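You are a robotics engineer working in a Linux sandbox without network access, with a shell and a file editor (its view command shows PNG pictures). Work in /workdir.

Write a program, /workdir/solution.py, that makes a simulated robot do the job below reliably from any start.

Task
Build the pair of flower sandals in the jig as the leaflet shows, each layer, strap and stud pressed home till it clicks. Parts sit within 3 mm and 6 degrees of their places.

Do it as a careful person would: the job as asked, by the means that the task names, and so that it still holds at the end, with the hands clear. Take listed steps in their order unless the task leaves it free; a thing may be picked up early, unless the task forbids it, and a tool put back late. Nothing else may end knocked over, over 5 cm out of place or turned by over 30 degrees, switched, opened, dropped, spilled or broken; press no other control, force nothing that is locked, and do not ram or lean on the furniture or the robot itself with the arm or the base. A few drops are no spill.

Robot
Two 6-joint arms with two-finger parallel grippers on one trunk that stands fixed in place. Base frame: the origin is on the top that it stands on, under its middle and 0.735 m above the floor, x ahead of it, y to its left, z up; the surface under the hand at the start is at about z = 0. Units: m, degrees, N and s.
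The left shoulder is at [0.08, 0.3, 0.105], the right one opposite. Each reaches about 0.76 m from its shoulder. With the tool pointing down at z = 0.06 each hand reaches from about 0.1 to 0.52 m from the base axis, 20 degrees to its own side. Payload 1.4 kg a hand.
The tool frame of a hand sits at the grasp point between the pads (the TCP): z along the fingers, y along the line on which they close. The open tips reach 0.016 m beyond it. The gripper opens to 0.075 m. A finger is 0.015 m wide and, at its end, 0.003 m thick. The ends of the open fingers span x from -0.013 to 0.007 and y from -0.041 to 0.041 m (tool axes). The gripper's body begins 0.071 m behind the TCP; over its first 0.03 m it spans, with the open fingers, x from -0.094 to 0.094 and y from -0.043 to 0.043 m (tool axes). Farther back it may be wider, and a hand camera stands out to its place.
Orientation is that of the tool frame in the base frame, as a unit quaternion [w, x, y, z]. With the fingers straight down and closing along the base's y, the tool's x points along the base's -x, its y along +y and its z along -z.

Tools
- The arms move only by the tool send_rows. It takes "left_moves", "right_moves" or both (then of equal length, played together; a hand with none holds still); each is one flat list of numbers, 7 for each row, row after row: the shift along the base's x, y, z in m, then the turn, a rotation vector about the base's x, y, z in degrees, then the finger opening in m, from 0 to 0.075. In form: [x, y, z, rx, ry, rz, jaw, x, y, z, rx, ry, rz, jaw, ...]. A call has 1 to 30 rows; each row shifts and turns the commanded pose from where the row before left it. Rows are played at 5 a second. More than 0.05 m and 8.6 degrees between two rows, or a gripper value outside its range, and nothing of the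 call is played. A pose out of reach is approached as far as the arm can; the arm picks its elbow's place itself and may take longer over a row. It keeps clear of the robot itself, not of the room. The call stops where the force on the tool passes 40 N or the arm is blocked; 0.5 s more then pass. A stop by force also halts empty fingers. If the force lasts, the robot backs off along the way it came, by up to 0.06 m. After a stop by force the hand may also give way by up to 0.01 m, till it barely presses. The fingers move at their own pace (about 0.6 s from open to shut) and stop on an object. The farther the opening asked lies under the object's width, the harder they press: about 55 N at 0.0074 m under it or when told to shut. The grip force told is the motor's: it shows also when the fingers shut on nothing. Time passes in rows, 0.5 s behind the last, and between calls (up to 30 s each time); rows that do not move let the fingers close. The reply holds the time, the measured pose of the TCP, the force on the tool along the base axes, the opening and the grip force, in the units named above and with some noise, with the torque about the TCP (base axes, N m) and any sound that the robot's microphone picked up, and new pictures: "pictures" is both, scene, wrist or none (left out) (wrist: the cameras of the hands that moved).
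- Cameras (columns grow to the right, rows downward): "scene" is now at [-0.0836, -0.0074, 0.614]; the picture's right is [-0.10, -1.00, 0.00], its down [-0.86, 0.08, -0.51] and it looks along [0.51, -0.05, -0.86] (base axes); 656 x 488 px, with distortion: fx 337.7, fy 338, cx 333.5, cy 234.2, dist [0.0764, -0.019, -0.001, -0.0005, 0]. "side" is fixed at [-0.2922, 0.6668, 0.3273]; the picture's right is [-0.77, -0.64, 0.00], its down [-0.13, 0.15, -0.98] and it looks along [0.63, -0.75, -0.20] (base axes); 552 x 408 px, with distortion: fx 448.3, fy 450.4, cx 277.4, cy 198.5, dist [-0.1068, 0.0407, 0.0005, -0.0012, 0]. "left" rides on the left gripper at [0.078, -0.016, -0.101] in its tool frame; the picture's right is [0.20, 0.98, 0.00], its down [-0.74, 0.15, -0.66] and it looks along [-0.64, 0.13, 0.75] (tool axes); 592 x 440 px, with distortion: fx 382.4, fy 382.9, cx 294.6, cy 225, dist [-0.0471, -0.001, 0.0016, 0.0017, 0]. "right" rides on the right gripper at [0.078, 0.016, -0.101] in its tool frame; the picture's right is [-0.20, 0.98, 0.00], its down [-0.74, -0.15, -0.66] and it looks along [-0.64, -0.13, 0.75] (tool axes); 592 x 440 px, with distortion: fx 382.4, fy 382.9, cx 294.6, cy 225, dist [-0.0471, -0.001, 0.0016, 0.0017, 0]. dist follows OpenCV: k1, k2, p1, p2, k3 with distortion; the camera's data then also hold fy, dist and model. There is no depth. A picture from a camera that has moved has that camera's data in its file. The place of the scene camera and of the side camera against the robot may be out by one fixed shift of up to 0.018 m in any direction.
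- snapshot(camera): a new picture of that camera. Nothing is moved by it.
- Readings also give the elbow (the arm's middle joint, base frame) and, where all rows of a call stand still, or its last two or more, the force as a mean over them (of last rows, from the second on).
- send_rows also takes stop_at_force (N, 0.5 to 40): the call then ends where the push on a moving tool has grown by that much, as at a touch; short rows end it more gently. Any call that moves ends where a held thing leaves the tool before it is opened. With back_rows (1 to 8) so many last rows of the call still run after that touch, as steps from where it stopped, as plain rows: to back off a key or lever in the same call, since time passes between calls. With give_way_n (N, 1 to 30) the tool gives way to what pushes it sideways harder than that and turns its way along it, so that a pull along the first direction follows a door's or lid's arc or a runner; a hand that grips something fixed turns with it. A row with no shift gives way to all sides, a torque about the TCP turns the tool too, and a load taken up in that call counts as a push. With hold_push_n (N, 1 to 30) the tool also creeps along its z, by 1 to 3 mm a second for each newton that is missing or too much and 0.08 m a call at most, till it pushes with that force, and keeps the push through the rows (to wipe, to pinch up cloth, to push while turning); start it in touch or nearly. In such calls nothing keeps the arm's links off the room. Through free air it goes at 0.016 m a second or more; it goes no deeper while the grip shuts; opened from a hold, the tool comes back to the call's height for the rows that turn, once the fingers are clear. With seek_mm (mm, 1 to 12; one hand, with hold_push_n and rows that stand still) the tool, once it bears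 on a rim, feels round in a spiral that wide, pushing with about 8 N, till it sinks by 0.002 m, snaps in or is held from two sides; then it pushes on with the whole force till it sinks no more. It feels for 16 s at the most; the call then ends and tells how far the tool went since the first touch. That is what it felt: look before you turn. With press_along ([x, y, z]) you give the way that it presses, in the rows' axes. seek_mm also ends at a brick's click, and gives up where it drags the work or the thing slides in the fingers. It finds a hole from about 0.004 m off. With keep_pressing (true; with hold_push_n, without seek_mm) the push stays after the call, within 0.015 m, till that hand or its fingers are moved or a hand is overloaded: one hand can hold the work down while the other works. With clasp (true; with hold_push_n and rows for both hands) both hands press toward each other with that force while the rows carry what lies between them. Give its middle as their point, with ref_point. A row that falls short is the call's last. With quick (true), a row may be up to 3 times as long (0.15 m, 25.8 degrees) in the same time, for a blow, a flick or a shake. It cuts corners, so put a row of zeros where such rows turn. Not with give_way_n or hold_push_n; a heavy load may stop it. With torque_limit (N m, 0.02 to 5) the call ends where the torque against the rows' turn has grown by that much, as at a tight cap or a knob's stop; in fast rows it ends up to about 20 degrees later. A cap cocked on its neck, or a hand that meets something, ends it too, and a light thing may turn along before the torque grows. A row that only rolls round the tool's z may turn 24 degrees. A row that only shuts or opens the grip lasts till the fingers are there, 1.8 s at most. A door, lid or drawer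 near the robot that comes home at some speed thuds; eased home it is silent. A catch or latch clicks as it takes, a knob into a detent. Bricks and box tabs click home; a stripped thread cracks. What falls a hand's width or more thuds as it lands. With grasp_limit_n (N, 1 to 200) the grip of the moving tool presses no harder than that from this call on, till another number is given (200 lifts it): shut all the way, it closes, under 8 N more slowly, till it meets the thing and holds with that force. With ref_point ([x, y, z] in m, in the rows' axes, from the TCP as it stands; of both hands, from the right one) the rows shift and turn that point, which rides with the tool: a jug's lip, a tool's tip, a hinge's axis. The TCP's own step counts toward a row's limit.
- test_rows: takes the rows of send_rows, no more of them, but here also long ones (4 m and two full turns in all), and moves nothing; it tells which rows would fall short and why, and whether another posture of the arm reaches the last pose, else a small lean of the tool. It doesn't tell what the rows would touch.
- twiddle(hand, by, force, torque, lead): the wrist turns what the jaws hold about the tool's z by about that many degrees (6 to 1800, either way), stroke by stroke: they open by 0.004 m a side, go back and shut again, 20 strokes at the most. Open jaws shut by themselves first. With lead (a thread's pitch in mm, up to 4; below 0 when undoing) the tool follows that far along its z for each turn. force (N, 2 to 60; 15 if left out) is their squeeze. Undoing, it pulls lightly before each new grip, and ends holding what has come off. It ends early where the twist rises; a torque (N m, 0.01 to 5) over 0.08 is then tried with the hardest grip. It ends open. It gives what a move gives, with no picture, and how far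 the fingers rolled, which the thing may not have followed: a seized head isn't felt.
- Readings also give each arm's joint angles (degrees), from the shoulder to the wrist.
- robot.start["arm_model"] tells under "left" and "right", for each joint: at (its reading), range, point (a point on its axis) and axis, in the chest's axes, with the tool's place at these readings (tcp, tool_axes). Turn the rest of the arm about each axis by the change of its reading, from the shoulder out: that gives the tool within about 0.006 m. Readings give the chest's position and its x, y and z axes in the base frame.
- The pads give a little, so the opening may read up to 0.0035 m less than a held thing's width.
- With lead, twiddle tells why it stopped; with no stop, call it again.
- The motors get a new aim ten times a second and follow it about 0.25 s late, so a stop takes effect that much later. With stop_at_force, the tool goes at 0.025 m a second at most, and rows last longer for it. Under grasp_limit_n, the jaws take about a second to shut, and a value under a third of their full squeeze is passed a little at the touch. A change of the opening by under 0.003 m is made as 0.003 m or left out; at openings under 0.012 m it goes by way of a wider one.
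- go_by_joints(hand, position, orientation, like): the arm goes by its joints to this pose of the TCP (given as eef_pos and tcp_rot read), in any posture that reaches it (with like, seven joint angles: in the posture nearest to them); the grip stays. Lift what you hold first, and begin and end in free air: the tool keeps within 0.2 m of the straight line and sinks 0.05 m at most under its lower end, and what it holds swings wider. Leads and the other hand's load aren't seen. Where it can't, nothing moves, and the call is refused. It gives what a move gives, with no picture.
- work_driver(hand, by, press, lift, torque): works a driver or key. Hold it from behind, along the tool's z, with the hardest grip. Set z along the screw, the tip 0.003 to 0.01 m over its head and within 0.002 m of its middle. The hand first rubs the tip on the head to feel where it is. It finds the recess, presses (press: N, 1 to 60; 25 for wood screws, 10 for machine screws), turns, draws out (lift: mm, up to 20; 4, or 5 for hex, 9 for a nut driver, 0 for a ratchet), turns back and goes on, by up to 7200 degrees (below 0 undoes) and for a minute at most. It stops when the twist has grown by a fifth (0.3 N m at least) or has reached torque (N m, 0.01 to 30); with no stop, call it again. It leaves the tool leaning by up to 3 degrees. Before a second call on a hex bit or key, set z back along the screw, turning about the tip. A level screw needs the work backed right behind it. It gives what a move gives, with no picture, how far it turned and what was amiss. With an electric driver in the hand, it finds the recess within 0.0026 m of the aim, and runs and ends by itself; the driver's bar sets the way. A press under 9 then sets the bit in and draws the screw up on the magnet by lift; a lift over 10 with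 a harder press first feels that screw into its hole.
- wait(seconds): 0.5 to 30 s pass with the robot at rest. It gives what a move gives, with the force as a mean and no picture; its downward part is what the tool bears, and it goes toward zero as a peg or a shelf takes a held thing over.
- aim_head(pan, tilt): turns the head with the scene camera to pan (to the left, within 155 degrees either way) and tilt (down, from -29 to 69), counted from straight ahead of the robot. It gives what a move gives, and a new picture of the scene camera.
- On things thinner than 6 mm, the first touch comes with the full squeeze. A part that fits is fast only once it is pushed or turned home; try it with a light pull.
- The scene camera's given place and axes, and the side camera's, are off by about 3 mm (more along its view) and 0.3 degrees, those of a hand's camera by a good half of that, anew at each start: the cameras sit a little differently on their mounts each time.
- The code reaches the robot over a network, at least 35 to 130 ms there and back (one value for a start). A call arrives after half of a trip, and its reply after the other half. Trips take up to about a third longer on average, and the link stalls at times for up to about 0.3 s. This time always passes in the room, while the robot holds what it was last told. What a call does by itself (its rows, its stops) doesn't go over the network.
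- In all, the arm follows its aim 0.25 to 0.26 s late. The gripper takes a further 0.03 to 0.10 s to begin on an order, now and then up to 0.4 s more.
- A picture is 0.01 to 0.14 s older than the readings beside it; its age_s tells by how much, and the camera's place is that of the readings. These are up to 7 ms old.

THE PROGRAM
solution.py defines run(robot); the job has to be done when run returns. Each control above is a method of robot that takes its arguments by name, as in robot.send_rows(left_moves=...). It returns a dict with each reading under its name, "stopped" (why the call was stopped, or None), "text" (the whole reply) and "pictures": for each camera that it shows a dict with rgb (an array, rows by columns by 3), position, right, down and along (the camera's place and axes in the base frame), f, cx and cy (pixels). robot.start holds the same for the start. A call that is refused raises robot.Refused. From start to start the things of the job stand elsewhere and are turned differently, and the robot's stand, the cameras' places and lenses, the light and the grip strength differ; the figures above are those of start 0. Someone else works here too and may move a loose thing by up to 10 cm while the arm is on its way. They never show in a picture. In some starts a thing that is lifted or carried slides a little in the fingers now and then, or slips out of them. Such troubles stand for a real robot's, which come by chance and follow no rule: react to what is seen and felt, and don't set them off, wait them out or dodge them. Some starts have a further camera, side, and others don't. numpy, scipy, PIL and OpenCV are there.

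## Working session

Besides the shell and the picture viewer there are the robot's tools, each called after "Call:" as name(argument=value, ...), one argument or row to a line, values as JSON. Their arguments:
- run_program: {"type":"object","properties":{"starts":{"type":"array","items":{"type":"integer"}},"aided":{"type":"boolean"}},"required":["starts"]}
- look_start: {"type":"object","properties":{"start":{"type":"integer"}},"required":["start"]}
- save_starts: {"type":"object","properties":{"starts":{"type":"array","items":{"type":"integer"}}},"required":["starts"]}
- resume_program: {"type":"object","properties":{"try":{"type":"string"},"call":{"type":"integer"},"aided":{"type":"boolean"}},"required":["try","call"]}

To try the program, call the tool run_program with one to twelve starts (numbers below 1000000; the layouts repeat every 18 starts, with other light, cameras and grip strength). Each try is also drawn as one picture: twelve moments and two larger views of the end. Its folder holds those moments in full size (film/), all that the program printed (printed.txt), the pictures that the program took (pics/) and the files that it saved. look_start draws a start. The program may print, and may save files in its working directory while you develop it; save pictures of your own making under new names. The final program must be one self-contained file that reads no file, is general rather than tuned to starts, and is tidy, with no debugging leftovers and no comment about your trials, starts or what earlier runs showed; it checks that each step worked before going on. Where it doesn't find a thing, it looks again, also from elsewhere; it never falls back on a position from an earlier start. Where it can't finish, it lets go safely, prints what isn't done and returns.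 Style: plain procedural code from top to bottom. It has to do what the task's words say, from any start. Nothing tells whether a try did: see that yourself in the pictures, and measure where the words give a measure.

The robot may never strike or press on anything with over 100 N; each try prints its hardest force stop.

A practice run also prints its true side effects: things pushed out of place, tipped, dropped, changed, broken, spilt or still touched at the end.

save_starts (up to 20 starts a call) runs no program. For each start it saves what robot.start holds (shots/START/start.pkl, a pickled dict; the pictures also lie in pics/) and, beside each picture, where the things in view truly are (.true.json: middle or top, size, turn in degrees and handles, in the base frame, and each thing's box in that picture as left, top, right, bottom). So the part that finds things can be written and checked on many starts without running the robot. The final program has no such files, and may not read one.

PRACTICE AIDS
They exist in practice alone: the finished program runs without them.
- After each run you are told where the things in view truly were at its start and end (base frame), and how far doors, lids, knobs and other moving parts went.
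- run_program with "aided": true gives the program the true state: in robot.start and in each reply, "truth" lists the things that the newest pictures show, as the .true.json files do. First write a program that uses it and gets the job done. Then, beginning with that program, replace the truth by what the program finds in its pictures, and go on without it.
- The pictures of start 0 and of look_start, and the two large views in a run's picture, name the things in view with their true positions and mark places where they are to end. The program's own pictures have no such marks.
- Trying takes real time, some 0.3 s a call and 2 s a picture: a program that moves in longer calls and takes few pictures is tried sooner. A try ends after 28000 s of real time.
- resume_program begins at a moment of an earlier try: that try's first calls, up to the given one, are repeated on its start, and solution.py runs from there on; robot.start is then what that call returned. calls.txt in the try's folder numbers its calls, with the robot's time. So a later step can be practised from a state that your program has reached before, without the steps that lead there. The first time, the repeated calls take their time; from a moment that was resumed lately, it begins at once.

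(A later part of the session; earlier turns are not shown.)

```bash
cd /workdir/dev; ls; cat build.sh; wc -l src/*; cat src/a_base.py
```

```text
armfit.py
ba.pkl
ba.py
ba1.py
ba2.py
ba3.py
ba4.py
ba5.py
ba6.py
ba7.py
ba_1.pkl
ba_2.pkl
ba_3.pkl
ba_4.pkl
base.py
build.sh
e1.py
e10.py
e2.py
e3.py
e5.py
e6.py
e7.py
e8.py
e9.py
fitfinger.py
jigs.pkl
k0.py
kin.py
lf.py
m1.py
m2.py
mesh.py
outline0.npy
outline1.npy
sol.py
src
t.py
tail.py
util.py
vis0.py
x0.py
#!/bin/bash
cd /workdir/dev; cat src/[a-f]_*.py > sol.py
if [ "$1" = final ]; then cp sol.py ../solution.py; else cat sol.py tail.py > ../solution.py; fi
  373 src/a_base.py
  285 src/b_see.py
  176 src/c_move.py
  305 src/d_find.py
   97 src/e_plan.py
  300 src/f_do.py
 1536 total
"""Build the pair of flower sandals in the jig, in the order of the leaflet.

The head camera finds the jig, and views of the jig calibrate both arms. The hand cameras find the
parts by fitting their known shapes to edges in the pictures. Each part is picked up, regrasped on
the table where it has to be turned, lined up with its seat by sight, pressed home and checked.

Lengths are in mm and angles in degrees. Poses are 4 x 4 matrices in the jig's frame: its origin is
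on the table under the jig's middle, and the toes point along x.
"""
from functools import lru_cache

import cv2
import numpy as np
from numpy.linalg import inv, norm
from scipy.interpolate import CubicSpline
from scipy.spatial.transform import Rotation

SIDES = {'left': 1, 'right': -1}

# The leaflet's steps. on, seat: what carries the part, and its place there on the left sandal.
# entry: how far above its seat it begins to engage. turns: how many ways round it fits.
# width: the opening of the fingers on it. top: its height where it can be pressed.
KINDS = {
    'tread': dict(on='jig', seat=(0, 45.56, 14), entry=8, click=False, turns=1, width=50, top=7.6),
    'midsole': dict(on='tread', seat=(0, 0, 8), entry=6, click=True, turns=1, width=52.6, top=12.4),
    'cushion': dict(on='midsole', seat=(-48, 0.5, 6.8), entry=6, click=False, turns=24, width=23, top=13),
    'footbed': dict(on='midsole', seat=(0, 0, 13), entry=7, click=True, turns=1, width=52, top=7),
    'toe strap': dict(on='footbed', seat=(28, 0.28, 7), entry=6, click=True, turns=1, width=54, top=41.5),
    'instep strap': dict(on='footbed', seat=(-15, 2.88, 7), entry=6, click=True, turns=1, width=37.5, top=40),
    'flower': dict(on='toe strap', seat=(0, 0, 29.7), entry=12, click=False, turns=5, width=29, top=5.6),
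    'stud': dict(on='toe strap', seat=(0, 0, 36.2), entry=5.5, click=True, turns=24, width=13, top=12.2),
}
SOLES = ('tread', 'midsole', 'footbed')

# Straps: outer and inner (half span, height), width along the foot, half the distance of the tabs.
STRAPS = {'toe strap': ((27.6, 28.45), (24.6, 25.3), 22.1, 26.15),
          'instep strap': ((19.35, 39.9), (16.4, 36.7), 20.1, 17.85)}
TAB, STAGGER, STAND = 6, 4, 12  # a tab's length, its lead along the foot, the height of a footbed's stand

SOLE_OUTLINE = np.array([
    (-75.0, 0.3), (-73.6, -7.8), (-69.0, -14.6), (-62.2, -19.4), (-54.6, -22.4), (-46.5, -24.2),
    (-38.3, -24.9), (-30.0, -24.3), (-21.9, -22.8), (-13.7, -21.5), (-5.5, -22.5), (2.3, -25.1),
    (9.9, -28.3), (17.7, -31.1), (25.8, -32.8), (34.1, -33.1), (42.3, -32.4), (50.5, -31.2),
    (58.5, -29.2), (66.0, -25.8), (72.2, -20.3), (75.4, -12.8), (75.9, -4.6), (73.9, 3.4),
    (69.3, 10.3), (63.3, 16.0), (56.8, 21.0), (49.8, 25.5), (42.5, 29.4), (34.8, 32.3),
    (26.7, 33.8), (18.4, 33.4), (10.3, 32.1), (2.2, 30.2), (-5.9, 28.6), (-14.1, 27.5),
    (-22.4, 27.3), (-30.6, 27.3), (-38.9, 26.7), (-47.1, 25.5), (-55.1, 23.4), (-62.7, 20.2),
    (-69.4, 15.4), (-73.7, 8.4)])
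JIG_SIZE = (94.8, 99.5, 14)
JIG_PINS = [(72.8, 60.2), (73.5, 18.3), (-72.1, 65.9), (-70.9, 25.2),
            (75.6, -20.4), (70.5, -62.5), (-72.1, -26.3), (-70.9, -67.0)]

# The bench round the jig, as boxes (x from, x to, y from, y to, height) to keep clear of.
FURNITURE = [(-500, 700, -700, -452, 900), (550, 700, -700, 900, 900), (-65, 135, 400, 505, 105),
             (150, 232, 380, 560, 20), (-300, 700, 525, 900, 155)]
LEAFLETS = [(236, -215, 215), (236, 355, 900)]  # x of the foot, y from, y to; they lean back 1 in 2
TABLE = (-320, 236, -450, 450)

# A finger's sections along the tool's z: z, x by the camera, x away from it, y inside, y outside at both.
FINGER = np.array([[-72, 7, -62, 4, 27, 22], [-57.3, 6.9, -60, 3.6, 26.5, 20], [-26.7, 7.4, -42.1, 1.8, 13.3, 8],
                   [-11.7, 6.9, -28.3, 0.8, 7.6, 4], [2.6, 6.8, -15.6, 0, 5.1, 2.5], [15.5, 6.6, -4.2, 0.2, 3, 2]])
TIP = np.array([1.5, 0, 15.5])

FOOT, SHOULDER, UPPER, FORE, WRIST, TOOL = (60, 300), (20, 105.2), 264, (-60, 245), 74, (44, 166.3)
JOINT_LOW, JOINT_HIGH = np.array([-140, -88, 2, -88, -88, -118]), np.array([140, 118, 175, 88, 88, 118])
PARKED = np.array([0., -25, 80, 80, 0, 0])

# An arm's errors: six joint offsets, two wrist sags, its foot's shift and lean, the tool's shift and lean.
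ERROR_MEAN = np.array([0] * 6 + [0.55] * 2 + [0] * 10)
ERROR_SPREAD = np.array([1.2, 1.2, 1.2, 3, 3, 3, 0.2, 0.2, 15, 15, 4, 0.7, 0.7, 0.7, 0.7, 0.7, 0.2, 0.2])
PLAY = (0.6, 0.6, 0.6, 0.15, 0.15, 0.15)  # what no calibration foretells

S = {}


class Trouble(Exception):
    """A step did not work out, and has to be planned afresh."""


# ---------------------------------------------------------------- poses

def unit(v):
    return v / np.maximum(norm(v, axis=-1, keepdims=True), 1e-12)


def shift(x=0., y=0., z=0.):
    offset = np.stack(np.broadcast_arrays(x, y, z), -1)
    pose = np.tile(np.eye(4), offset.shape[:-1] + (1, 1))
    pose[..., :3, 3] = offset
    return pose


def turn(axis, degrees):
    a = np.radians(degrees)
    i, j = {'x': (1, 2), 'y': (2, 0), 'z': (0, 1)}[axis]
    pose = np.tile(np.eye(4), np.shape(a) + (1, 1))
    pose[..., i, i] = pose[..., j, j] = np.cos(a)
    pose[..., j, i], pose[..., i, j] = np.sin(a), -np.sin(a)
    return pose


def twist(x):
    """The pose of a shift and a rotation vector."""
    pose = shift(x[..., 0], x[..., 1], x[..., 2])
    rotation = Rotation.from_rotvec(np.radians(x[..., 3:]).reshape(-1, 3)).as_matrix()
    pose[..., :3, :3] = rotation.reshape(pose.shape[:-2] + (3, 3))
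    return pose


def untwist(pose):
    vector = Rotation.from_matrix(pose[..., :3, :3].reshape(-1, 3, 3)).as_rotvec()
    return np.concatenate([pose[..., :3, 3], np.degrees(vector).reshape(pose.shape[:-2] + (3,))], -1)


def carry(pose, points):
    return points @ np.swapaxes(pose[..., :3, :3], -1, -2) + pose[..., None, :3, 3]


def offset(a, b):
    """The shift and the turn that take pose a to pose b, in the axes that both are given in."""
    return np.r_[b[:3, 3] - a[:3, 3], untwist(b @ inv(a))[3:]]


def origin(pose):
    return shift(*pose[:3, 3])


def slid(pose, towards):
    """The pose shifted and turned on the table's plane only, as near as it gets to another."""
    x, y, _, _, _, yaw = offset(pose, towards)
    return shift(x, y) @ origin(pose) @ turn('z', yaw) @ inv(origin(pose)) @ pose


def spread(sigmas):
    return np.diag(np.square(sigmas))


def adjoint(pose):
    """Takes small twists from the pose's own frame to the frame that it is given in."""
    rotation = pose[:3, :3]
    lever = np.radians(np.cross(pose[:3, 3], rotation.T).T)
    return np.block([[rotation, lever], [np.zeros((3, 3)), rotation]])


def reframed(covariance, pose):
    return adjoint(pose) @ covariance @ adjoint(pose).T


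DOWN = turn('y', 180)


# ---------------------------------------------------------------- the arms' kinematics

def links(q):
    """Shoulder, elbow, both wrist joints and the tool, seen from the arm's foot."""
    shoulder = turn('z', q[..., 0]) @ shift(SHOULDER[0], 0, SHOULDER[1]) @ turn('y', q[..., 1])
    elbow = shoulder @ shift(z=UPPER) @ turn('y', q[..., 2])
    wrist = elbow @ shift(FORE[0], 0, FORE[1]) @ turn('y', q[..., 3])
    palm = wrist @ shift(z=WRIST) @ turn('x', q[..., 4])
    return shoulder, elbow, wrist, palm, palm @ turn('z', q[..., 5]) @ shift(TOOL[0], 0, TOOL[1])


def angles(pose):
    """Joint angles for a tool pose seen from the arm's foot, and how far they are from their limits."""
    x, z = pose[..., :3, 0], pose[..., :3, 2]
    palm = pose[..., :3, 3] - TOOL[0] * x - TOOL[1] * z
    pan = np.arctan2(palm[..., 1], palm[..., 0])
    c, s = np.cos(pan), np.sin(pan)
    pitch = np.arctan2(z[..., 0] * c + z[..., 1] * s, z[..., 2]) % (2 * np.pi)
    swing = np.arcsin(np.clip(z[..., 0] * s - z[..., 1] * c, -1, 1))
    unrolled = np.stack([np.cos(pitch) * c, np.cos(pitch) * s, -np.sin(pitch)], -1)
    roll = np.arctan2((x * np.cross(z, unrolled)).sum(-1), (x * unrolled).sum(-1))
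    out = np.hypot(palm[..., 0], palm[..., 1]) - WRIST * np.sin(pitch) - SHOULDER[0]
    up = palm[..., 2] - WRIST * np.cos(pitch) - SHOULDER[1]
    length, kink = np.hypot(*FORE), np.arctan2(*FORE)
    bend = np.arccos(np.clip((out ** 2 + up ** 2 - UPPER ** 2 - length ** 2) / (2 * UPPER * length), -1, 1))
    lift = np.arctan2(out, up) - np.arctan2(length * np.sin(bend), UPPER + length * np.cos(bend))
    q = np.degrees(np.stack([pan, lift, bend - kink, pitch - lift - bend + kink, swing, roll], -1))
    return q, np.minimum(np.minimum(q - JOINT_LOW, JOINT_HIGH - q).min(-1), np.degrees(bend) - 12)


def foot(hand, errors=None):
    e = S['errors'][hand] if errors is None else errors
    nominal = S['base'] @ shift(FOOT[0], FOOT[1] * SIDES[hand])
    return nominal @ shift(e[..., 8], e[..., 9], e[..., 10]) @ turn('x', e[..., 11]) @ turn('y', e[..., 12])


def joint_errors(q, e):
    pitch, swing = np.radians(q[..., 1:4].sum(-1)), np.radians(q[..., 4])
    sag = [e[..., 6] * np.sin(pitch) * (0.74 + 0.76 * np.cos(swing)), e[..., 7] * 0.76 * np.sin(swing) * np.cos(pitch)]
    return e[..., :6] + np.stack(sag, -1) @ np.eye(6)[3:5]


def tool_error(e):
    return shift(e[..., 13], e[..., 14], e[..., 15]) @ turn('x', e[..., 16]) @ turn('y', e[..., 17])


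def tool_at(hand, q, errors=None):
    """Where the tool truly is when the joints read q."""
    e = S['errors'][hand] if errors is None else errors
    return foot(hand, e) @ links(q + joint_errors(q, e))[-1] @ tool_error(e)


def joints_for(hand, pose):
    """The joint readings at which the tool truly has this pose, and their margin."""
    e = S['errors'][hand]
    true, margin = angles(inv(foot(hand)) @ pose @ inv(tool_error(e)))
    q = true - joint_errors(true - e[:6], e)
    return q, np.minimum(margin + 3, np.minimum(q - JOINT_LOW, JOINT_HIGH - q).min(-1))


def joints(hand):
    w, x, y, z = S['now'][hand + '_tcp_rot']
    pose = shift(*np.multiply(S['now'][hand + '_eef_pos'], 1000) - (FOOT[0], FOOT[1] * SIDES[hand], 0))
    pose[:3, :3] = Rotation.from_quat([x, y, z, w]).as_matrix()
    return angles(pose)[0]


def tool(hand):
    return tool_at(hand, joints(hand))


def gape(hand):
    return 1000 * S['now'][hand + '_grip_width']


def other(hand):
    return 'right' if hand == 'left' else 'left'


# ---------------------------------------------------------------- the shapes of things

def circle(radius, centre=(0, 0), count=32):
    a = np.arange(count) * 2 * np.pi / count
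    return np.c_[np.cos(a), np.sin(a)] * radius + centre


def polygon(corners, counts):
    corners = np.array(corners, float)
    return np.vstack([np.linspace(a, b, n, endpoint=False)
                      for a, b, n in zip(corners, np.roll(corners, -1, 0), counts)])


def rectangle(centre, half_x, half_y, counts):
    return polygon([(-half_x, -half_y), (half_x, -half_y), (half_x, half_y), (-half_x, half_y)], counts * 2) + centre


def loop_normals(loop):
    along = unit(np.roll(loop, -1, 0) - np.roll(loop, 1, 0))
    return np.c_[along[:, 1], -along[:, 0]]


def sole_outline(side, grown=0.):
    count = len(SOLE_OUTLINE)
    spline = CubicSpline(np.arange(count + 1), np.vstack([SOLE_OUTLINE, SOLE_OUTLINE[:1]]), bc_type='periodic')
    loop = spline(np.arange(120) * count / 120)
    return ((loop + grown * loop_normals(loop)) * (1, side))[::side]


def loft(rings, upright=1, hole=False, frame=np.eye(4)):
    """Samples of the edges of a body through (loop, z) rings: a point, its direction, both faces' normals."""
    a = carry(frame, np.array([np.c_[loop, np.full(len(loop), z)] for loop, z in rings]))
    b = np.roll(a, -1, 1)
    walls = unit(np.cross(b[:-1] + b[1:] - a[:-1] - a[1:], a[1:] + b[1:] - a[:-1] - b[:-1])) * (-1 if hole else 1)
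    cap = np.broadcast_to(unit(np.cross(frame[:3, 0], frame[:3, 1])), a[:1].shape)
    faces = np.concatenate([-cap, walls, cap])
    edges = [np.stack([(a + b) / 2, unit(b - a), faces[:-1], faces[1:]], 2)]
    for s in (np.arange(upright) + 0.5) / upright:
        rise = a[1:] - a[:-1]
        edges.append(np.stack([a[:-1] + s * rise, unit(rise), np.roll(walls, 1, 1), walls], 2))
    return np.concatenate(edges).reshape(-1, 4, 3)


def prism(loop, low, high, **how):
    return loft([(loop, low), (loop, high)], **how)


def lathe(profile, centre=(0, 0), count=16, **how):
    return loft([(circle(radius, centre, count), z) for radius, z in profile], **how)


def solid(loops, low, high, frame=np.eye(4)):
    """A prism that hides things, as a mask with four cells to the mm."""
    corner = loops[0].min(0) - 0.5
    mask = np.zeros((4 * (loops[0].max(0) - corner) + 3).astype(int)[::-1], np.uint8)
    cv2.fillPoly(mask, [np.round(64 * (loop - corner)).astype(np.int32) for loop in loops], 1, shift=4)
    return dict(mask=cv2.erode(mask, np.ones((3, 3))), frame=frame, low=np.r_[corner, low + 0.15],
                high=np.r_[corner + (np.array(mask.shape[::-1]) - 1) / 4, high - 0.15])


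def jig_shape():
    half_x, half_y, top = JIG_SIZE
    plate = rectangle((0, 0), half_x, half_y, [20, 20])
    edges = [prism(plate, 0, top)]
    edges += [lathe([(4.5, top), (4.5, top + 5.6), (2, top + 9)], pin, 12) for pin in JIG_PINS]
    edges += [lathe([(4, top), (4, top + 1.5)], (85.3 * i, 90.3 * j), 12) for i in (1, -1) for j in (1, -1)]
    for side in SIDES.values():
        line = sole_outline(side, -0.67) + (0, KINDS['tread']['seat'][1] * side)
        printed = prism(line, top, top + 1)[:len(line)]
        printed[:, 2:] = 0
        edges.append(printed)
    return edges, solid([plate], 0, top)


def sole_shape(kind, side):
    top = KINDS[kind]['top']
    outline = sole_outline(side, {'tread': -0.35, 'midsole': 0, 'footbed': 0.15}[kind])
    edges, holes = [prism(outline, 0, top)], []
    if kind == 'tread':
        edges += [lathe([(3, top), (2.9, 12.7)], peg, 12) for peg in ((47, 0), (-21, 1.4 * side))]
    if kind == 'midsole':
        holes = [circle(13.35, (-48, 0.6 * side))]
        edges += [prism(holes[0], 6.7, top, hole=True), lathe([(3, top), (2.9, 15.2)], (52, -0.6 * side), 12)]
    if kind == 'footbed':
        holes = [circle(13.1, (-48, 0.45 * side))]
        for strap, (_, _, _, half) in STRAPS.items():
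            x, y, _ = KINDS[strap]['seat']
            holes += [rectangle((x - STAGGER * k, (y + half * k) * side), 8, 1.9, [6, 1]) for k in (1, -1)]
        edges += [prism(hole, 0, top, hole=True)[len(hole):2 * len(hole)] for hole in holes]
    return edges, solid([outline] + holes, 0, top)


def strap_shape(kind, side):
    """An arch over its two tabs, sheared so that the inner tab is nearer to the toes."""
    outer, inner, width, half = STRAPS[kind]
    a = np.linspace(0, np.pi, 29)
    arc = np.c_[np.cos(a), np.sin(a)]
    arch = np.vstack([arc * outer, arc[::-1] * inner])
    frame = np.array([[-STAGGER / half * side, 0, 1, 0], [1, 0, 0, 0], [0, 1, 0, 0], [0, 0, 0, 1]])
    edges = [prism(arch, -width / 2, width / 2, upright=7, frame=frame)]
    for y in (half, -half):
        tab = prism(rectangle((y, -TAB / 2), 1.2, TAB / 2, [1, 2]), -7.1, 7.1, upright=5, frame=frame)
        edges.append(tab[tab[:, 0, 2] < -0.1])
    if kind == 'toe strap':
        edges.append(lathe([(2.5, 31), (2.5, 40.2), (1.3, 41.4)], count=12, upright=4)[24:])
    return edges, solid([arch], -width / 2, width / 2, frame)


def small_shape(kind):
    if kind == 'cushion':
        return [lathe([(12.3, 0), (12.3, 11.1), (10.4, 13)], count=40, upright=4)], solid([circle(12.3)], 0, 11.1)
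    if kind == 'stud':
        dome = [(6.9 * np.cos(a), 6.5 + 5.7 * np.sin(a)) for a in np.linspace(0, 1.45, 7)]
        return [lathe([(6.9, 0)] + dome, count=32, upright=2)], solid([circle(6.9)], 0, 6.5)
    a = np.arange(60) * np.pi / 30
    b = (a + np.pi / 5) % (2 * np.pi / 5) - np.pi / 5
    radius = 9.36 * np.cos(b) + np.sqrt(6.5 ** 2 - (9.36 * np.sin(b)) ** 2)
    petals, hole, top = radius[:, None] * circle(1, count=60), circle(3.2, count=12), KINDS[kind]['top']
    return [prism(petals, 0, top), prism(hole, 0, top, hole=True)], solid([petals, hole], 0, top)


def finger_rings(side, opening, counts=(1, 1, 1, 1)):
    return [((polygon([(far, inside), (near, inside), (near, out_near), (far, out_far)], counts)
              + (0, opening / 2))[::side] * (1, side), z) for z, near, far, inside, out_near, out_far in FINGER]


@lru_cache(None)
def shape(kind, side):
    """Edge samples (printed lines have no faces), what the thing hides, and points all over its skin."""
    if kind == 'finger':
        return dict(edges=loft(finger_rings(side, 75)[1:], upright=10)[4:], solid=None)
    edges, body = (jig_shape() if kind == 'jig' else sole_shape(kind, side) if kind in SOLES
                   else strap_shape(kind, side) if kind in STRAPS else small_shape(kind))
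    edges = np.concatenate(edges)
    cells = np.argwhere(body['mask'][::12, ::12])[:, ::-1] * 3 + body['low'][:2]
    face = carry(body['frame'], np.c_[cells, np.full(len(cells), body['high'][2])])
    return dict(edges=edges, solid=body, face=face, skin=np.vstack([edges[:, 0], face]))


def skin(thing):
    return carry(thing['pose'], shape(thing['kind'], thing['side'])['skin'])
```

```bash
cd /workdir/dev; cat src/b_see.py src/c_move.py
```

```text
# ---------------------------------------------------------------- fitting shapes to pictures

def camera_pose(picture):
    pose = shift(*np.multiply(picture['position'], 1000))
    u, _, v = np.linalg.svd(np.c_[picture['right'], picture['down'], picture['along']])
    pose[:3, :3] = u @ v
    return pose


def as_view(picture, pose):
    """The picture without distortion. 'free' holds each pixel's distance from where nothing can be seen."""
    f, cx, cy = picture['f'], picture['cx'], picture['cy']
    lens = np.array([[f, 0, cx], [0, picture.get('fy', f), cy], [0, 0, 1]])
    ideal = np.array([[f, 0, cx], [0, f, cy], [0, 0, 1]])
    height, width = picture['rgb'].shape[:2]
    u, v = cv2.initUndistortRectifyMap(lens, np.array(picture.get('dist', [0] * 5), float), None, ideal,
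                                       (width, height), cv2.CV_32FC1)
    rgb = cv2.remap(picture['rgb'].astype(np.float32), u, v, cv2.INTER_CUBIC, borderMode=cv2.BORDER_REPLICATE)
    inside = (u > 0) & (u < width - 1) & (v > 0) & (v < height - 1)
    return dict(rgb=cv2.GaussianBlur(rgb.clip(0, 255), (0, 0), 0.6), f=f, centre=np.array([cx, cy]), pose=pose,
                free=free_map(inside), fields={})


def free_map(mask):
    return cv2.distanceTransform(np.pad(mask[1:-1, 1:-1], 1).astype(np.uint8), cv2.DIST_L2, 3)


def project(view, points):
    """Pixels of points that are given in the camera's frame."""
    return view['f'] * points[..., :2] / np.maximum(points[..., 2:], 1) + view['centre']


def pixels(view, points):
    return project(view, carry(inv(view['pose']), points))


def sample(image, uv):
    column = np.clip(uv[..., 0] + 0.5, 0, image.shape[1] - 1).astype(int)
    return image[np.clip(uv[..., 1] + 0.5, 0, image.shape[0] - 1).astype(int), column]


def hand_view(hand, picture):
    """A view from a hand's camera, with the gripper masked out."""
    mount = S['mount'][hand]
    view = as_view(picture, tool(hand) @ mount)
    mask = (view['free'] > 0).astype(np.uint8)
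    mask[365:] = 0
    for side in SIDES.values():
        rings = [np.c_[loop, np.full(4, z)] for loop, z in finger_rings(side, gape(hand))]
        for pair in zip(rings, rings[1:]):
            corners = np.round(project(view, carry(inv(mount), np.vstack(pair)))).astype(np.int32)
            cv2.fillConvexPoly(mask, cv2.convexHull(corners), 0)
    return dict(view, free=free_map(mask), hand=hand, q=joints(hand))


def tone(view):
    """Log brightness and, weighted up as shadows hardly change it, log colour."""
    mix = np.array([np.ones(3) / 6, np.array([1, -1, 0]) * 1.41, np.array([1, 1, -2]) * 0.82], np.float32)
    return np.log(view['rgb'] + 12) @ mix.T


def edge_field(image, floor):
    """Edges as vectors at twice their normal's angle, of length near 1 where they are clear."""
    gx, gy = cv2.Sobel(image, -1, 1, 0) / 8, cv2.Sobel(image, -1, 0, 1) / 8
    xx, yy, xy = (gx * gx).sum(2), (gy * gy).sum(2), (gx * gy).sum(2)
    return np.dstack([xx - yy, 2 * xy]) / (xx + yy + floor ** 2)[..., None]


def field(view, blur):
    fields = view['fields']
    if blur not in fields:
        fields[blur] = (cv2.GaussianBlur(field(view, 0), (0, 0), blur) if blur else
                        edge_field(tone(view), 0.02) * (view['free'] > 3)[..., None])
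    return fields[blur]


def doubled(normals):
    x, y = normals[..., 0], normals[..., 1]
    return np.stack([x * x - y * y, 2 * x * y], -1)


def hidden(points, eye, things):
    """Which points some thing hides from the eye."""
    out = np.zeros(len(points), bool)
    for thing in things:
        body = shape(thing['kind'], thing['side'])['solid']
        if body is None:
            continue
        local = inv(thing['pose'] @ body['frame'])
        start = carry(local, points)
        ray = carry(local, eye[None]) - start + 1e-9
        a, b = (body['low'] - start) / ray, (body['high'] - start) / ray
        enter = np.maximum(np.minimum(a, b).max(1), 0.5 / norm(ray, axis=1))
        leave = np.minimum(np.maximum(a, b).min(1), 1)
        k = np.flatnonzero((leave > enter) & ~out)
        steps = enter[k, None] + (leave - enter)[k, None] * np.linspace(0, 1, 24)
        cells = 4 * (start[k, None, :2] + ray[k, None, :2] * steps[..., None] - body['low'][:2])
        out[k] = sample(body['mask'], cells).any(1)
    return out


def visible_edges(view, things, others, margin):
    """Points of the things' outlines, creases and printed lines in the view.

    Gives them with their normals in the picture (outward on outlines), and which are outline or print.
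    """
    eye, found = view['pose'][:3, 3], []
    for thing in things:
        edges = shape(thing['kind'], thing['side'])['edges']
        facing = np.einsum('nk,njk->nj', carry(inv(thing['pose']), eye[None]) - edges[:, 0], edges[:, 2:]) > 0
        outline, printed = facing[:, 0] != facing[:, 1], ~edges[:, 2].any(1)
        crease = facing.all(1) & ((edges[:, 2] * edges[:, 3]).sum(1) < 0.6) & (thing['kind'] != 'finger')
        keep = outline | crease | printed
        edges = edges[keep] @ thing['pose'][:3, :3].T
        found.append(np.c_[edges[:, 0] + thing['pose'][:3, 3], edges[:, 1], edges[:, 2] + edges[:, 3],
                           outline[keep], printed[keep]])
    found = np.vstack(found)
    if margin is not None:
        found = found[sample(view['free'], pixels(view, found[:, :3])) > margin]
    found = found[~hidden(found[:, :3], eye, [*things, *others])]
    points = found[:, :3]
    uv = pixels(view, points)
    normals = unit(pixels(view, points + 0.1 * found[:, 3:6]) - uv)[:, ::-1] * (1, -1)
    normals[((pixels(view, points + 0.1 * found[:, 6:9]) - uv) * normals).sum(1) < 0] *= -1
    return points, normals, found[:, 9] > 0, found[:, 10] > 0


def find_edges(view, uv, normals, printed, reach):
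    """How far along its normal the picture's edge (or dark line) lies from each point, and its strength."""
    steps = np.arange(-reach - 1, reach + 1.01, 0.5)
    across = normals[:, ::-1] * (-1, 1)
    profile = 0
    for aside in (-1.2, 0, 1.2):
        grid = ((uv + aside * across)[:, None] + normals[:, None] * steps[:, None]).astype(np.float32)
        profile = profile + cv2.remap(view['rgb'], grid, None, cv2.INTER_LINEAR, borderMode=cv2.BORDER_REPLICATE) / 3
    steps, before, after = steps[2:-2], profile[:, :-4], profile[:, 4:]
    ratio = np.log(after + 12) - np.log(before + 12)
    strength = np.hypot(0.5 * ratio.mean(2), 2 * norm(ratio - ratio.mean(2, keepdims=True), axis=2))
    slope = norm(after - before, axis=2)
    grey = np.pad(profile[printed].mean(2), ((0, 0), (3, 3)), 'edge')
    left, middle, right = grey[:, :-10], grey[:, 5:-5], grey[:, 10:]
    slope[printed] = (left + right) / 2 - middle
    strength[printed] = np.maximum(np.minimum(left, right) - middle, 0) / (middle + 12)
    strength[:, [0, -1]] = 0
    strength[:, 1:-1] *= (slope[:, 1:-1] >= slope[:, :-2]) & (slope[:, 1:-1] > slope[:, 2:])
    i = np.arange(len(uv))
    j = np.clip((np.sqrt(strength) * np.exp(-0.5 * (steps / (0.8 * reach)) ** 2)).argmax(1), 1, len(steps) - 2)
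    a, b, c = slope[i, j - 1], slope[i, j], slope[i, j + 1]
    return steps[j] + 0.5 * np.clip(0.5 * (a - c) / np.minimum(a - 2 * b + c, -1e-6), -1, 1), strength[i, j]


def moved(things, motion):
    return [dict(thing, pose=motion @ thing['pose']) for thing in things]


def rough_fit(views, things, pivot, covariance, others=(), count=400, finest=1):
    """A random search for the twist about the pivot that lays the things' edges on the pictures' edges."""
    root, rng = np.linalg.cholesky(covariance + 1e-8 * np.eye(6)), np.random.default_rng(0)
    sets, reach = [], 0
    for view in views:
        points, normals, _, _ = visible_edges(view, things, others, None)
        near = np.flatnonzero(np.abs(pixels(view, points) - view['centre']).max(1) < 340)
        near = near[::1 + len(near) * len(views) // 260]
        if len(near):
            camera, points = inv(view['pose']) @ pivot, carry(inv(pivot), points[near])
            sets.append((view, camera, points, doubled(normals[near])))
            sway = project(view, carry(camera @ twist(root.T), points)) - project(view, carry(camera, points))
            reach = max(reach, np.sqrt(np.median((sway ** 2).sum((0, 2))) / 2))
    best, score, scale = np.zeros((1, 6)), 0, 1.1
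    for blur in [b for b in (9, 9, 5, 5, 3, 3, 2, 1) if finest <= b < 0.6 * reach or b == finest] if sets else ():
        tried = np.vstack([best, best[rng.integers(len(best), size=count)] + scale * rng.normal(size=(count, 6))])
        motions = twist(tried @ root.T)
        scores = sum((sample(field(view, blur), project(view, carry(camera @ motions, points))) * wanted).sum((1, 2))
                     for view, camera, points, wanted in sets) / sum(len(s[2]) for s in sets)
        scores *= np.exp(-0.01 * (tried ** 2).sum(1))
        best, score = tried[np.argsort(-scores)[:count // 25]], scores.max()
        scale = min(0.6 * scale, 0.8 * blur / reach)
    return root @ best[0], score


def fit(views, things, pivot, covariance, others=(), count=400):
    """Fit the things, as one body, to the views; the covariance is that of their twist about the pivot.

    Gives the twist, the motion that it means, what the pictures alone tell of it (an information
    matrix), the share of the edges that were found, and the number of edge points in sight.
    """
    x = rough_fit(views, things, pivot, covariance, others, count)[0]
    prior = inv(covariance + 1e-8 * np.eye(6))
    quality, told, seen = 0, np.zeros((6, 6)), 0
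    for reach in (3, 2.5, 2, 1.5, 1.5):
        placed, rows = moved(things, pivot @ twist(x) @ inv(pivot)), []
        for view in views:
            points, normals, outline, printed = visible_edges(view, placed, others, 4)
            if len(points):
                uv = pixels(view, points)
                pull = np.stack([((pixels(view, points + 0.01 * axis) - uv) * normals).sum(1) / 0.01
                                 for axis in pivot[:3, :3].T], 1)
                lever = np.radians(np.cross(carry(inv(pivot), points) - x[:3], pull))
                clear = (sample(field(view, 0.7), uv) * doubled(normals)).sum(1)
                rows.append(np.c_[pull, lever, outline, np.c_[find_edges(view, uv, normals, printed, reach)], clear])
        seen = sum(map(len, rows))
        if seen < 12:
            return dict(twist=0 * x, motion=np.eye(4), told=0 * told, quality=0, seen=seen)
        rows = np.vstack(rows)
        slopes, (miss, strength, clear) = rows[:, :7], rows[:, 7:].T
        weight = np.clip(strength / 0.15, 0, 1) * (strength > 0.04) / (1 + (miss / (0.3 * reach)) ** 2) ** 2
        weight *= min(1, 80 / (weight.sum() + 1e-9)) / 0.45 ** 2
        normal, pulled = slopes.T @ (slopes * weight[:, None]), slopes.T @ (weight * miss)
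        # Blur makes all outlines look a little wider or narrower: that is solved for too, and dropped.
        coupling = normal[:6, 6] / (normal[6, 6] + 1 / 0.3 ** 2)
        told = normal[:6, :6] - np.outer(coupling, normal[6, :6])
        x = x + np.linalg.solve(told + prior, pulled[:6] - coupling * pulled[6] - prior @ x)
        quality = np.mean((np.abs(miss) < 1) & (strength > 0.04) & (clear > 0.1))
    return dict(twist=x, motion=pivot @ twist(x) @ inv(pivot), told=told, quality=quality, seen=seen)


# ---------------------------------------------------------------- calibration

def nominal_mount(hand):
    side = SIDES[hand]
    return camera_pose(dict(position=(0.078, -0.016 * side, -0.101), right=(0.2028 * side, 0.9792, 0),
                            down=(-0.7387, 0.153 * side, -0.6565), along=(-0.6428, 0.1331 * side, 0.7544)))


def find_mount(hand, pictures):
    """The camera's true place on the gripper, from how the open fingers look."""
    mount = nominal_mount(hand)
    views = [as_view(picture, mount) for picture in pictures]
    for view in views:
        view['free'][320:] = 0
    fingers = [dict(kind='finger', side=side, pose=np.eye(4)) for side in SIDES.values()]
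    found = fit(views, fingers, mount, spread((1.8, 1.8, 1.8, 0.1, 0.1, 0.1)), count=1000)
    return inv(found['motion']) @ mount


def error_slopes(hand, q):
    """How the tool's pose, in its own frame, changes with each of the arm's errors."""
    varied = tool_at(hand, q, S['errors'][hand] + 0.01 * np.eye(len(ERROR_MEAN)))
    return untwist(inv(tool_at(hand, q)) @ varied).T / 0.01


def doubt(hand, q):
    """The covariance of the tool's true pose about its reckoned one, in its own frame."""
    slopes = error_slopes(hand, q)
    return slopes @ S['error covariance'][hand] @ slopes.T + spread(PLAY)


def learn(view, found, pivot, covariance, looseness):
    """Refine an arm's errors by a fit of things whose own pose is uncertain by the looseness."""
    hand, q = view['hand'], view['q']
    reckoned = view['pose'] @ inv(S['mount'][hand])
    to_pivot = adjoint(inv(pivot) @ reckoned)
    fade = inv(np.eye(6) + found['told'] @ (looseness + to_pivot @ spread(PLAY) @ to_pivot.T))
    pull = (found['told'] + inv(covariance + 1e-8 * np.eye(6))) @ found['twist']
    S['lessons'][hand].append((q, reckoned, pivot, fade @ found['told'], fade @ pull))
    for _ in range(2):
        normal = inv(spread(ERROR_SPREAD))
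        pulled = normal @ (ERROR_MEAN - S['errors'][hand])
        for q, reckoned, pivot, told, pull in S['lessons'][hand]:
            true = tool_at(hand, q)
            seeming = untwist(inv(pivot) @ reckoned @ inv(true) @ pivot)
            slopes = -adjoint(inv(pivot) @ true) @ error_slopes(hand, q)
            normal = normal + slopes.T @ told @ slopes
            pulled = pulled + slopes.T @ (pull - told @ seeming)
        S['errors'][hand] = S['errors'][hand] + np.linalg.solve(normal, pulled)
    S['error covariance'][hand] = inv(normal)


def landmarks():
    return [S['jig']] + [part for part in S['parts'] if part['home']]


def anchor(view, others=(), teach=True, count=400):
    """Correct a hand view's pose by the jig and what is built on it. Tells whether that worked."""
    hand, pivot = view['hand'], view['pose']
    covariance = 2 * reframed(doubt(hand, view['q']), inv(S['mount'][hand]))
    found = fit([view], landmarks(), pivot, covariance, others, count)
    if found['quality'] < 0.4 or found['seen'] < 60:
        return False
    if teach:
        learn(view, found, pivot, covariance, np.zeros((6, 6)))
    view['pose'] = inv(found['motion']) @ view['pose']
    return True


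# ---------------------------------------------------------------- keeping clear

CHART_CORNER, CHART_CELL, CHART_SHAPE = np.array([-450, -600]), 2.5, (560, 440)


def bench_heights():
    """The heights of everything that stays where it is."""
    y, x = np.indices(CHART_SHAPE) * CHART_CELL + CHART_CORNER[::-1, None, None]
    heights = np.zeros(CHART_SHAPE, np.float32)

    def lift(where, height):
        heights[:] = np.maximum(heights, where * height)

    for x0, x1, y0, y1, height in FURNITURE:
        lift((x > x0) & (x < x1) & (y > y0) & (y < y1), height)
    for x0, y0, y1 in LEAFLETS:
        lift((x > x0) & (y > y0) & (y < y1), np.minimum(2 * (x - x0) + 10, 290))
    x, y = x - S['base'][0, 3], y - S['base'][1, 3]
    lift(np.hypot(x, y) < 58, 30)
    lift((x < 30) & (np.abs(y) < 30), 900)
    lift((x < 105) & (np.abs(np.abs(y) - FOOT[1]) < 105), 6)
    lift(np.hypot(x - FOOT[0], np.abs(y) - FOOT[1]) < 55, 140)
    return heights


def chart(without=None):
    """Heights grown sideways by what fingertips, the gripper and the arm have to keep clear."""
    heights = S['bench'].copy() if S['surveyed'] else np.maximum(S['bench'], 45)
    clouds = [skin(thing) for thing in known() if thing is not without] + S['stands']
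    for points in clouds:
        column, row = ((points[:, :2] - CHART_CORNER) / CHART_CELL + 0.5).astype(int).T
        np.maximum.at(heights, (row.clip(0, CHART_SHAPE[0] - 1), column.clip(0, CHART_SHAPE[1] - 1)), points[:, 2])
    return dict(tips=cv2.dilate(heights, np.ones((3, 3))), arm=cv2.dilate(heights, np.ones((41, 41))),
                gripper=cv2.dilate(heights, cv2.getStructuringElement(cv2.MORPH_ELLIPSE, (11, 11))))


def known():
    return [S['jig']] + [part for part in S['parts'] if not part['lost']]


def height_at(heights, points):
    return sample(heights, (points[..., :2] - CHART_CORNER) / CHART_CELL)


def above(heights, points):
    return (points[..., 2] - height_at(heights, points)).min(-1)


@lru_cache(None)
def gripper_points(hand, opening):
    """Points on the fingertips, and on the rest of the gripper with its camera."""
    rings = np.array([np.c_[loop, np.full(6, z)] for side in SIDES.values()
                      for loop, z in finger_rings(side, opening, (2, 1, 2, 1))]).reshape(2, -1, 6, 3)
    tips = np.concatenate([rings[:, 3:], (rings[:, 2:3] + rings[:, 3:4]) / 2], 1).reshape(-1, 3)
    body = [(x, y * reach, z) for y in (-1, 0, 1) for xs, reach, z in
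            (((12, -25, -65, -105), opening / 2 + 28, -66), ((10, -45, -98), 45, -95)) for x in xs]
    camera = (80, -16 * SIDES[hand], -104) + 20 * unit(np.array(
        [(0, 0, 1), (1, 0, 1), (1, 0, 0), (0, 1, 0), (0, -1, 0), (1, 1, 1), (1, -1, 1), (1, 0, -1)]))
    return tips, np.vstack([body, camera, rings[:, 1:3].reshape(-1, 3)[::2]])


def arm_points(hand, q):
    """Points along the column and the upper arm, and along the forearm and the wrist."""
    shoulder, elbow, wrist, palm, _ = (foot(hand) @ link for link in links(q))
    upper = carry(shoulder, np.array([(0, 0, z) for z in (0, 60, 130, 200, UPPER)]))
    column = shoulder[..., None, :3, 3] - (0, 0, 55)
    fore = carry(elbow, np.array([(0, 0, 0), (-60, 0, 50), (-60, 0, 115), (-60, 0, 180), (-60, 0, 245)]))
    return np.concatenate([column, upper], -2), np.concatenate([fore, carry(palm, np.array([(0, 0, 0), (0, 0, 45)]))], -2)


def apart(points, others):
    squares = (points ** 2).sum(-1)[..., None] + (others ** 2).sum(-1)[..., None, :]
    return np.sqrt(np.maximum(squares - 2 * points @ np.swapaxes(others, -1, -2), 0).min((-1, -2)))


def room(hand, q, opening, maps, load=None, margin='gripper'):
    """The least clearance of the arm, its gripper and what that carries, for joint angles q."""
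    pose = tool_at(hand, q)
    tips, body = gripper_points(hand, opening)
    tips, body = carry(pose, tips if load is None else np.vstack([tips, load])), carry(pose, body)
    upper, fore = arm_points(hand, q)
    idle = np.vstack([*arm_points(other(hand), joints(other(hand))),
                      carry(tool(other(hand)), np.array([(-44, 0, -90), (60, 0, -100), (-10, 0, -15)]))])
    return np.min([above(maps[margin], tips), above(maps['gripper'], body) - 2, above(maps['arm'], fore) - 45,
                   apart(body, upper) - 65, apart(body, idle) - 85, apart(fore, idle) - 120], 0)


# ---------------------------------------------------------------- moving

STILL = np.zeros((1, 6))


def command(hand, rows, strict=True, **options):
    """Play rows of shifts and turns. Notes clicks, and raises Trouble at a drop or an unwanted stop."""
    rows = np.c_[rows[:, :3] / 1000, rows[:, 3:], np.full(len(rows), S['opening'][hand] / 1000)]
    for first in range(0, len(rows), 30):
        reply = S['robot'].send_rows(**{hand + '_moves': rows[first:first + 30].ravel().tolist()}, **options)
        S['now'].update(reply)
        S['clicked'] |= any(sound in str(reply.get('heard')) for sound in ('snap', 'click'))
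        if S['held'] and gape(S['held']['hand']) < 0.45 * S['held']['width']:
            part = S['held']['part']
            part.update(lost=True, pose=tool(S['held']['hand']) @ S['held']['pose'])
            S['held'] = None
            raise Trouble(f"the {part['name']} slipped out of the fingers")
        if strict and (reply['stopped'] or 'out of reach' in reply['text']):
            raise Trouble(f"the {hand} arm did not get there: {reply['stopped'] or 'out of reach'}")
    return reply


def set_fingers(hand, opening, **options):
    if opening != S['opening'][hand]:
        S['opening'][hand] = opening
        command(hand, STILL.repeat(3, 0), strict=False, **options)


def look(hand):
    return hand_view(hand, command(hand, STILL, strict=False, pictures='wrist')['pictures'][hand])


def go(hand, pose, tolerance=2., tries=3, strict=True):
    """Go straight to a pose. The soft joints fall short, so what is missing is sent again."""
    for _ in range(tries):
        way = offset(links(joints(hand))[-1], links(joints_for(hand, pose)[0])[-1])
        count = int(max(norm(way[:3]) / 14, norm(way[3:]) / 5)) + 1
        command(hand, np.vstack([np.tile(way / count, (count, 1)), STILL]), strict)
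        if norm(offset(tool(hand), pose) * (1, 1, 1, 0.8, 0.8, 0.8)) < tolerance:
            break


def resample(corners, count):
    """Joint angles evenly along paths that are given by their corners."""
    lengths = np.r_[0, np.cumsum(np.abs(np.diff(corners, axis=0) * (2, 2, 1.5, 1, 1, 0.7)).max(1) + 1e-6)]
    return np.stack([np.interp(np.linspace(0, lengths[-1], count), lengths, c) for c in corners.T], 1), lengths[-1]


def route(hand, goal):
    """A way in joint space with room to spare: raised at the shoulder, and round about if need be."""
    start, held = joints(hand), S['held']
    load = None if not held else carry(held['pose'], shape(held['part']['kind'], held['part']['side'])['skin'][::23])
    opening, maps = round(gape(hand)), chart(held and held['part'])
    raise_by = np.eye(6)[1] * -np.array([0, 5, 10, 17, 26])[:, None]
    ways = [[start, start + a, goal + b, goal] for a in raise_by for b in raise_by]
    for _ in range(4):
        paths, lengths = zip(*(resample(np.array(way), 70) for way in ways))
        gaps = room(hand, np.array(paths), opening, maps, load)
        from_end = np.array(lengths)[:, None] * np.minimum(np.linspace(0, 1, 70), np.linspace(1, 0, 70))
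        wanted = np.minimum(22, np.where(np.arange(70) < 35, gaps[0, 0], gaps[0, -1]) - 3 + 0.8 * from_end)
        short = np.maximum(wanted - gaps, 0).max(1)
        best = np.argmin(short + 0.01 * np.array(lengths))
        if short[best] < 6:
            return np.array(ways[best])
        vias = S['rng'].uniform((-25, -35, 50, 0, -50, -60), (25, 20, 130, 80, 50, 60), (60, 6))
        vias[:, 0] += S['rng'].uniform(*sorted((start[0], goal[0])), 60)
        ways = [[start, start + a, via, goal + b, goal] for via in vias for a, b in [S['rng'].choice(raise_by[1:], 2)]]
    raise Trouble(f'the {hand} arm has no free way')


def travel(hand, goal):
    """Take an arm to joint angles, after parking the other one."""
    if S['working'] == other(hand):
        travel(other(hand), PARKED)
    S['working'] = hand
    poses = links(resample(route(hand, goal), 300)[0])[-1]
    moves = np.maximum(norm(np.diff(poses[:, :3, 3], axis=0), axis=1) / 36,
                       norm(untwist(poses[1:] @ inv(poses[:-1]))[:, 3:], axis=1) / 6.5)
    done = np.r_[0, np.cumsum(moves)]
    stops = poses[np.searchsorted(done, np.linspace(0, done[-1], int(done[-1]) + 2)).clip(0, 299)]
    command(hand, np.vstack([offset(a, b) for a, b in zip(stops, stops[1:])] + [STILL]))


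def backed(pose, gap):
    """Tool poses drawn back by the gap, halfway between straight up and along the fingers."""
    away = gap * unit((0, 0, 1) - pose[..., :3, 2])
    return shift(away[..., 0], away[..., 1], away[..., 2]) @ pose
```

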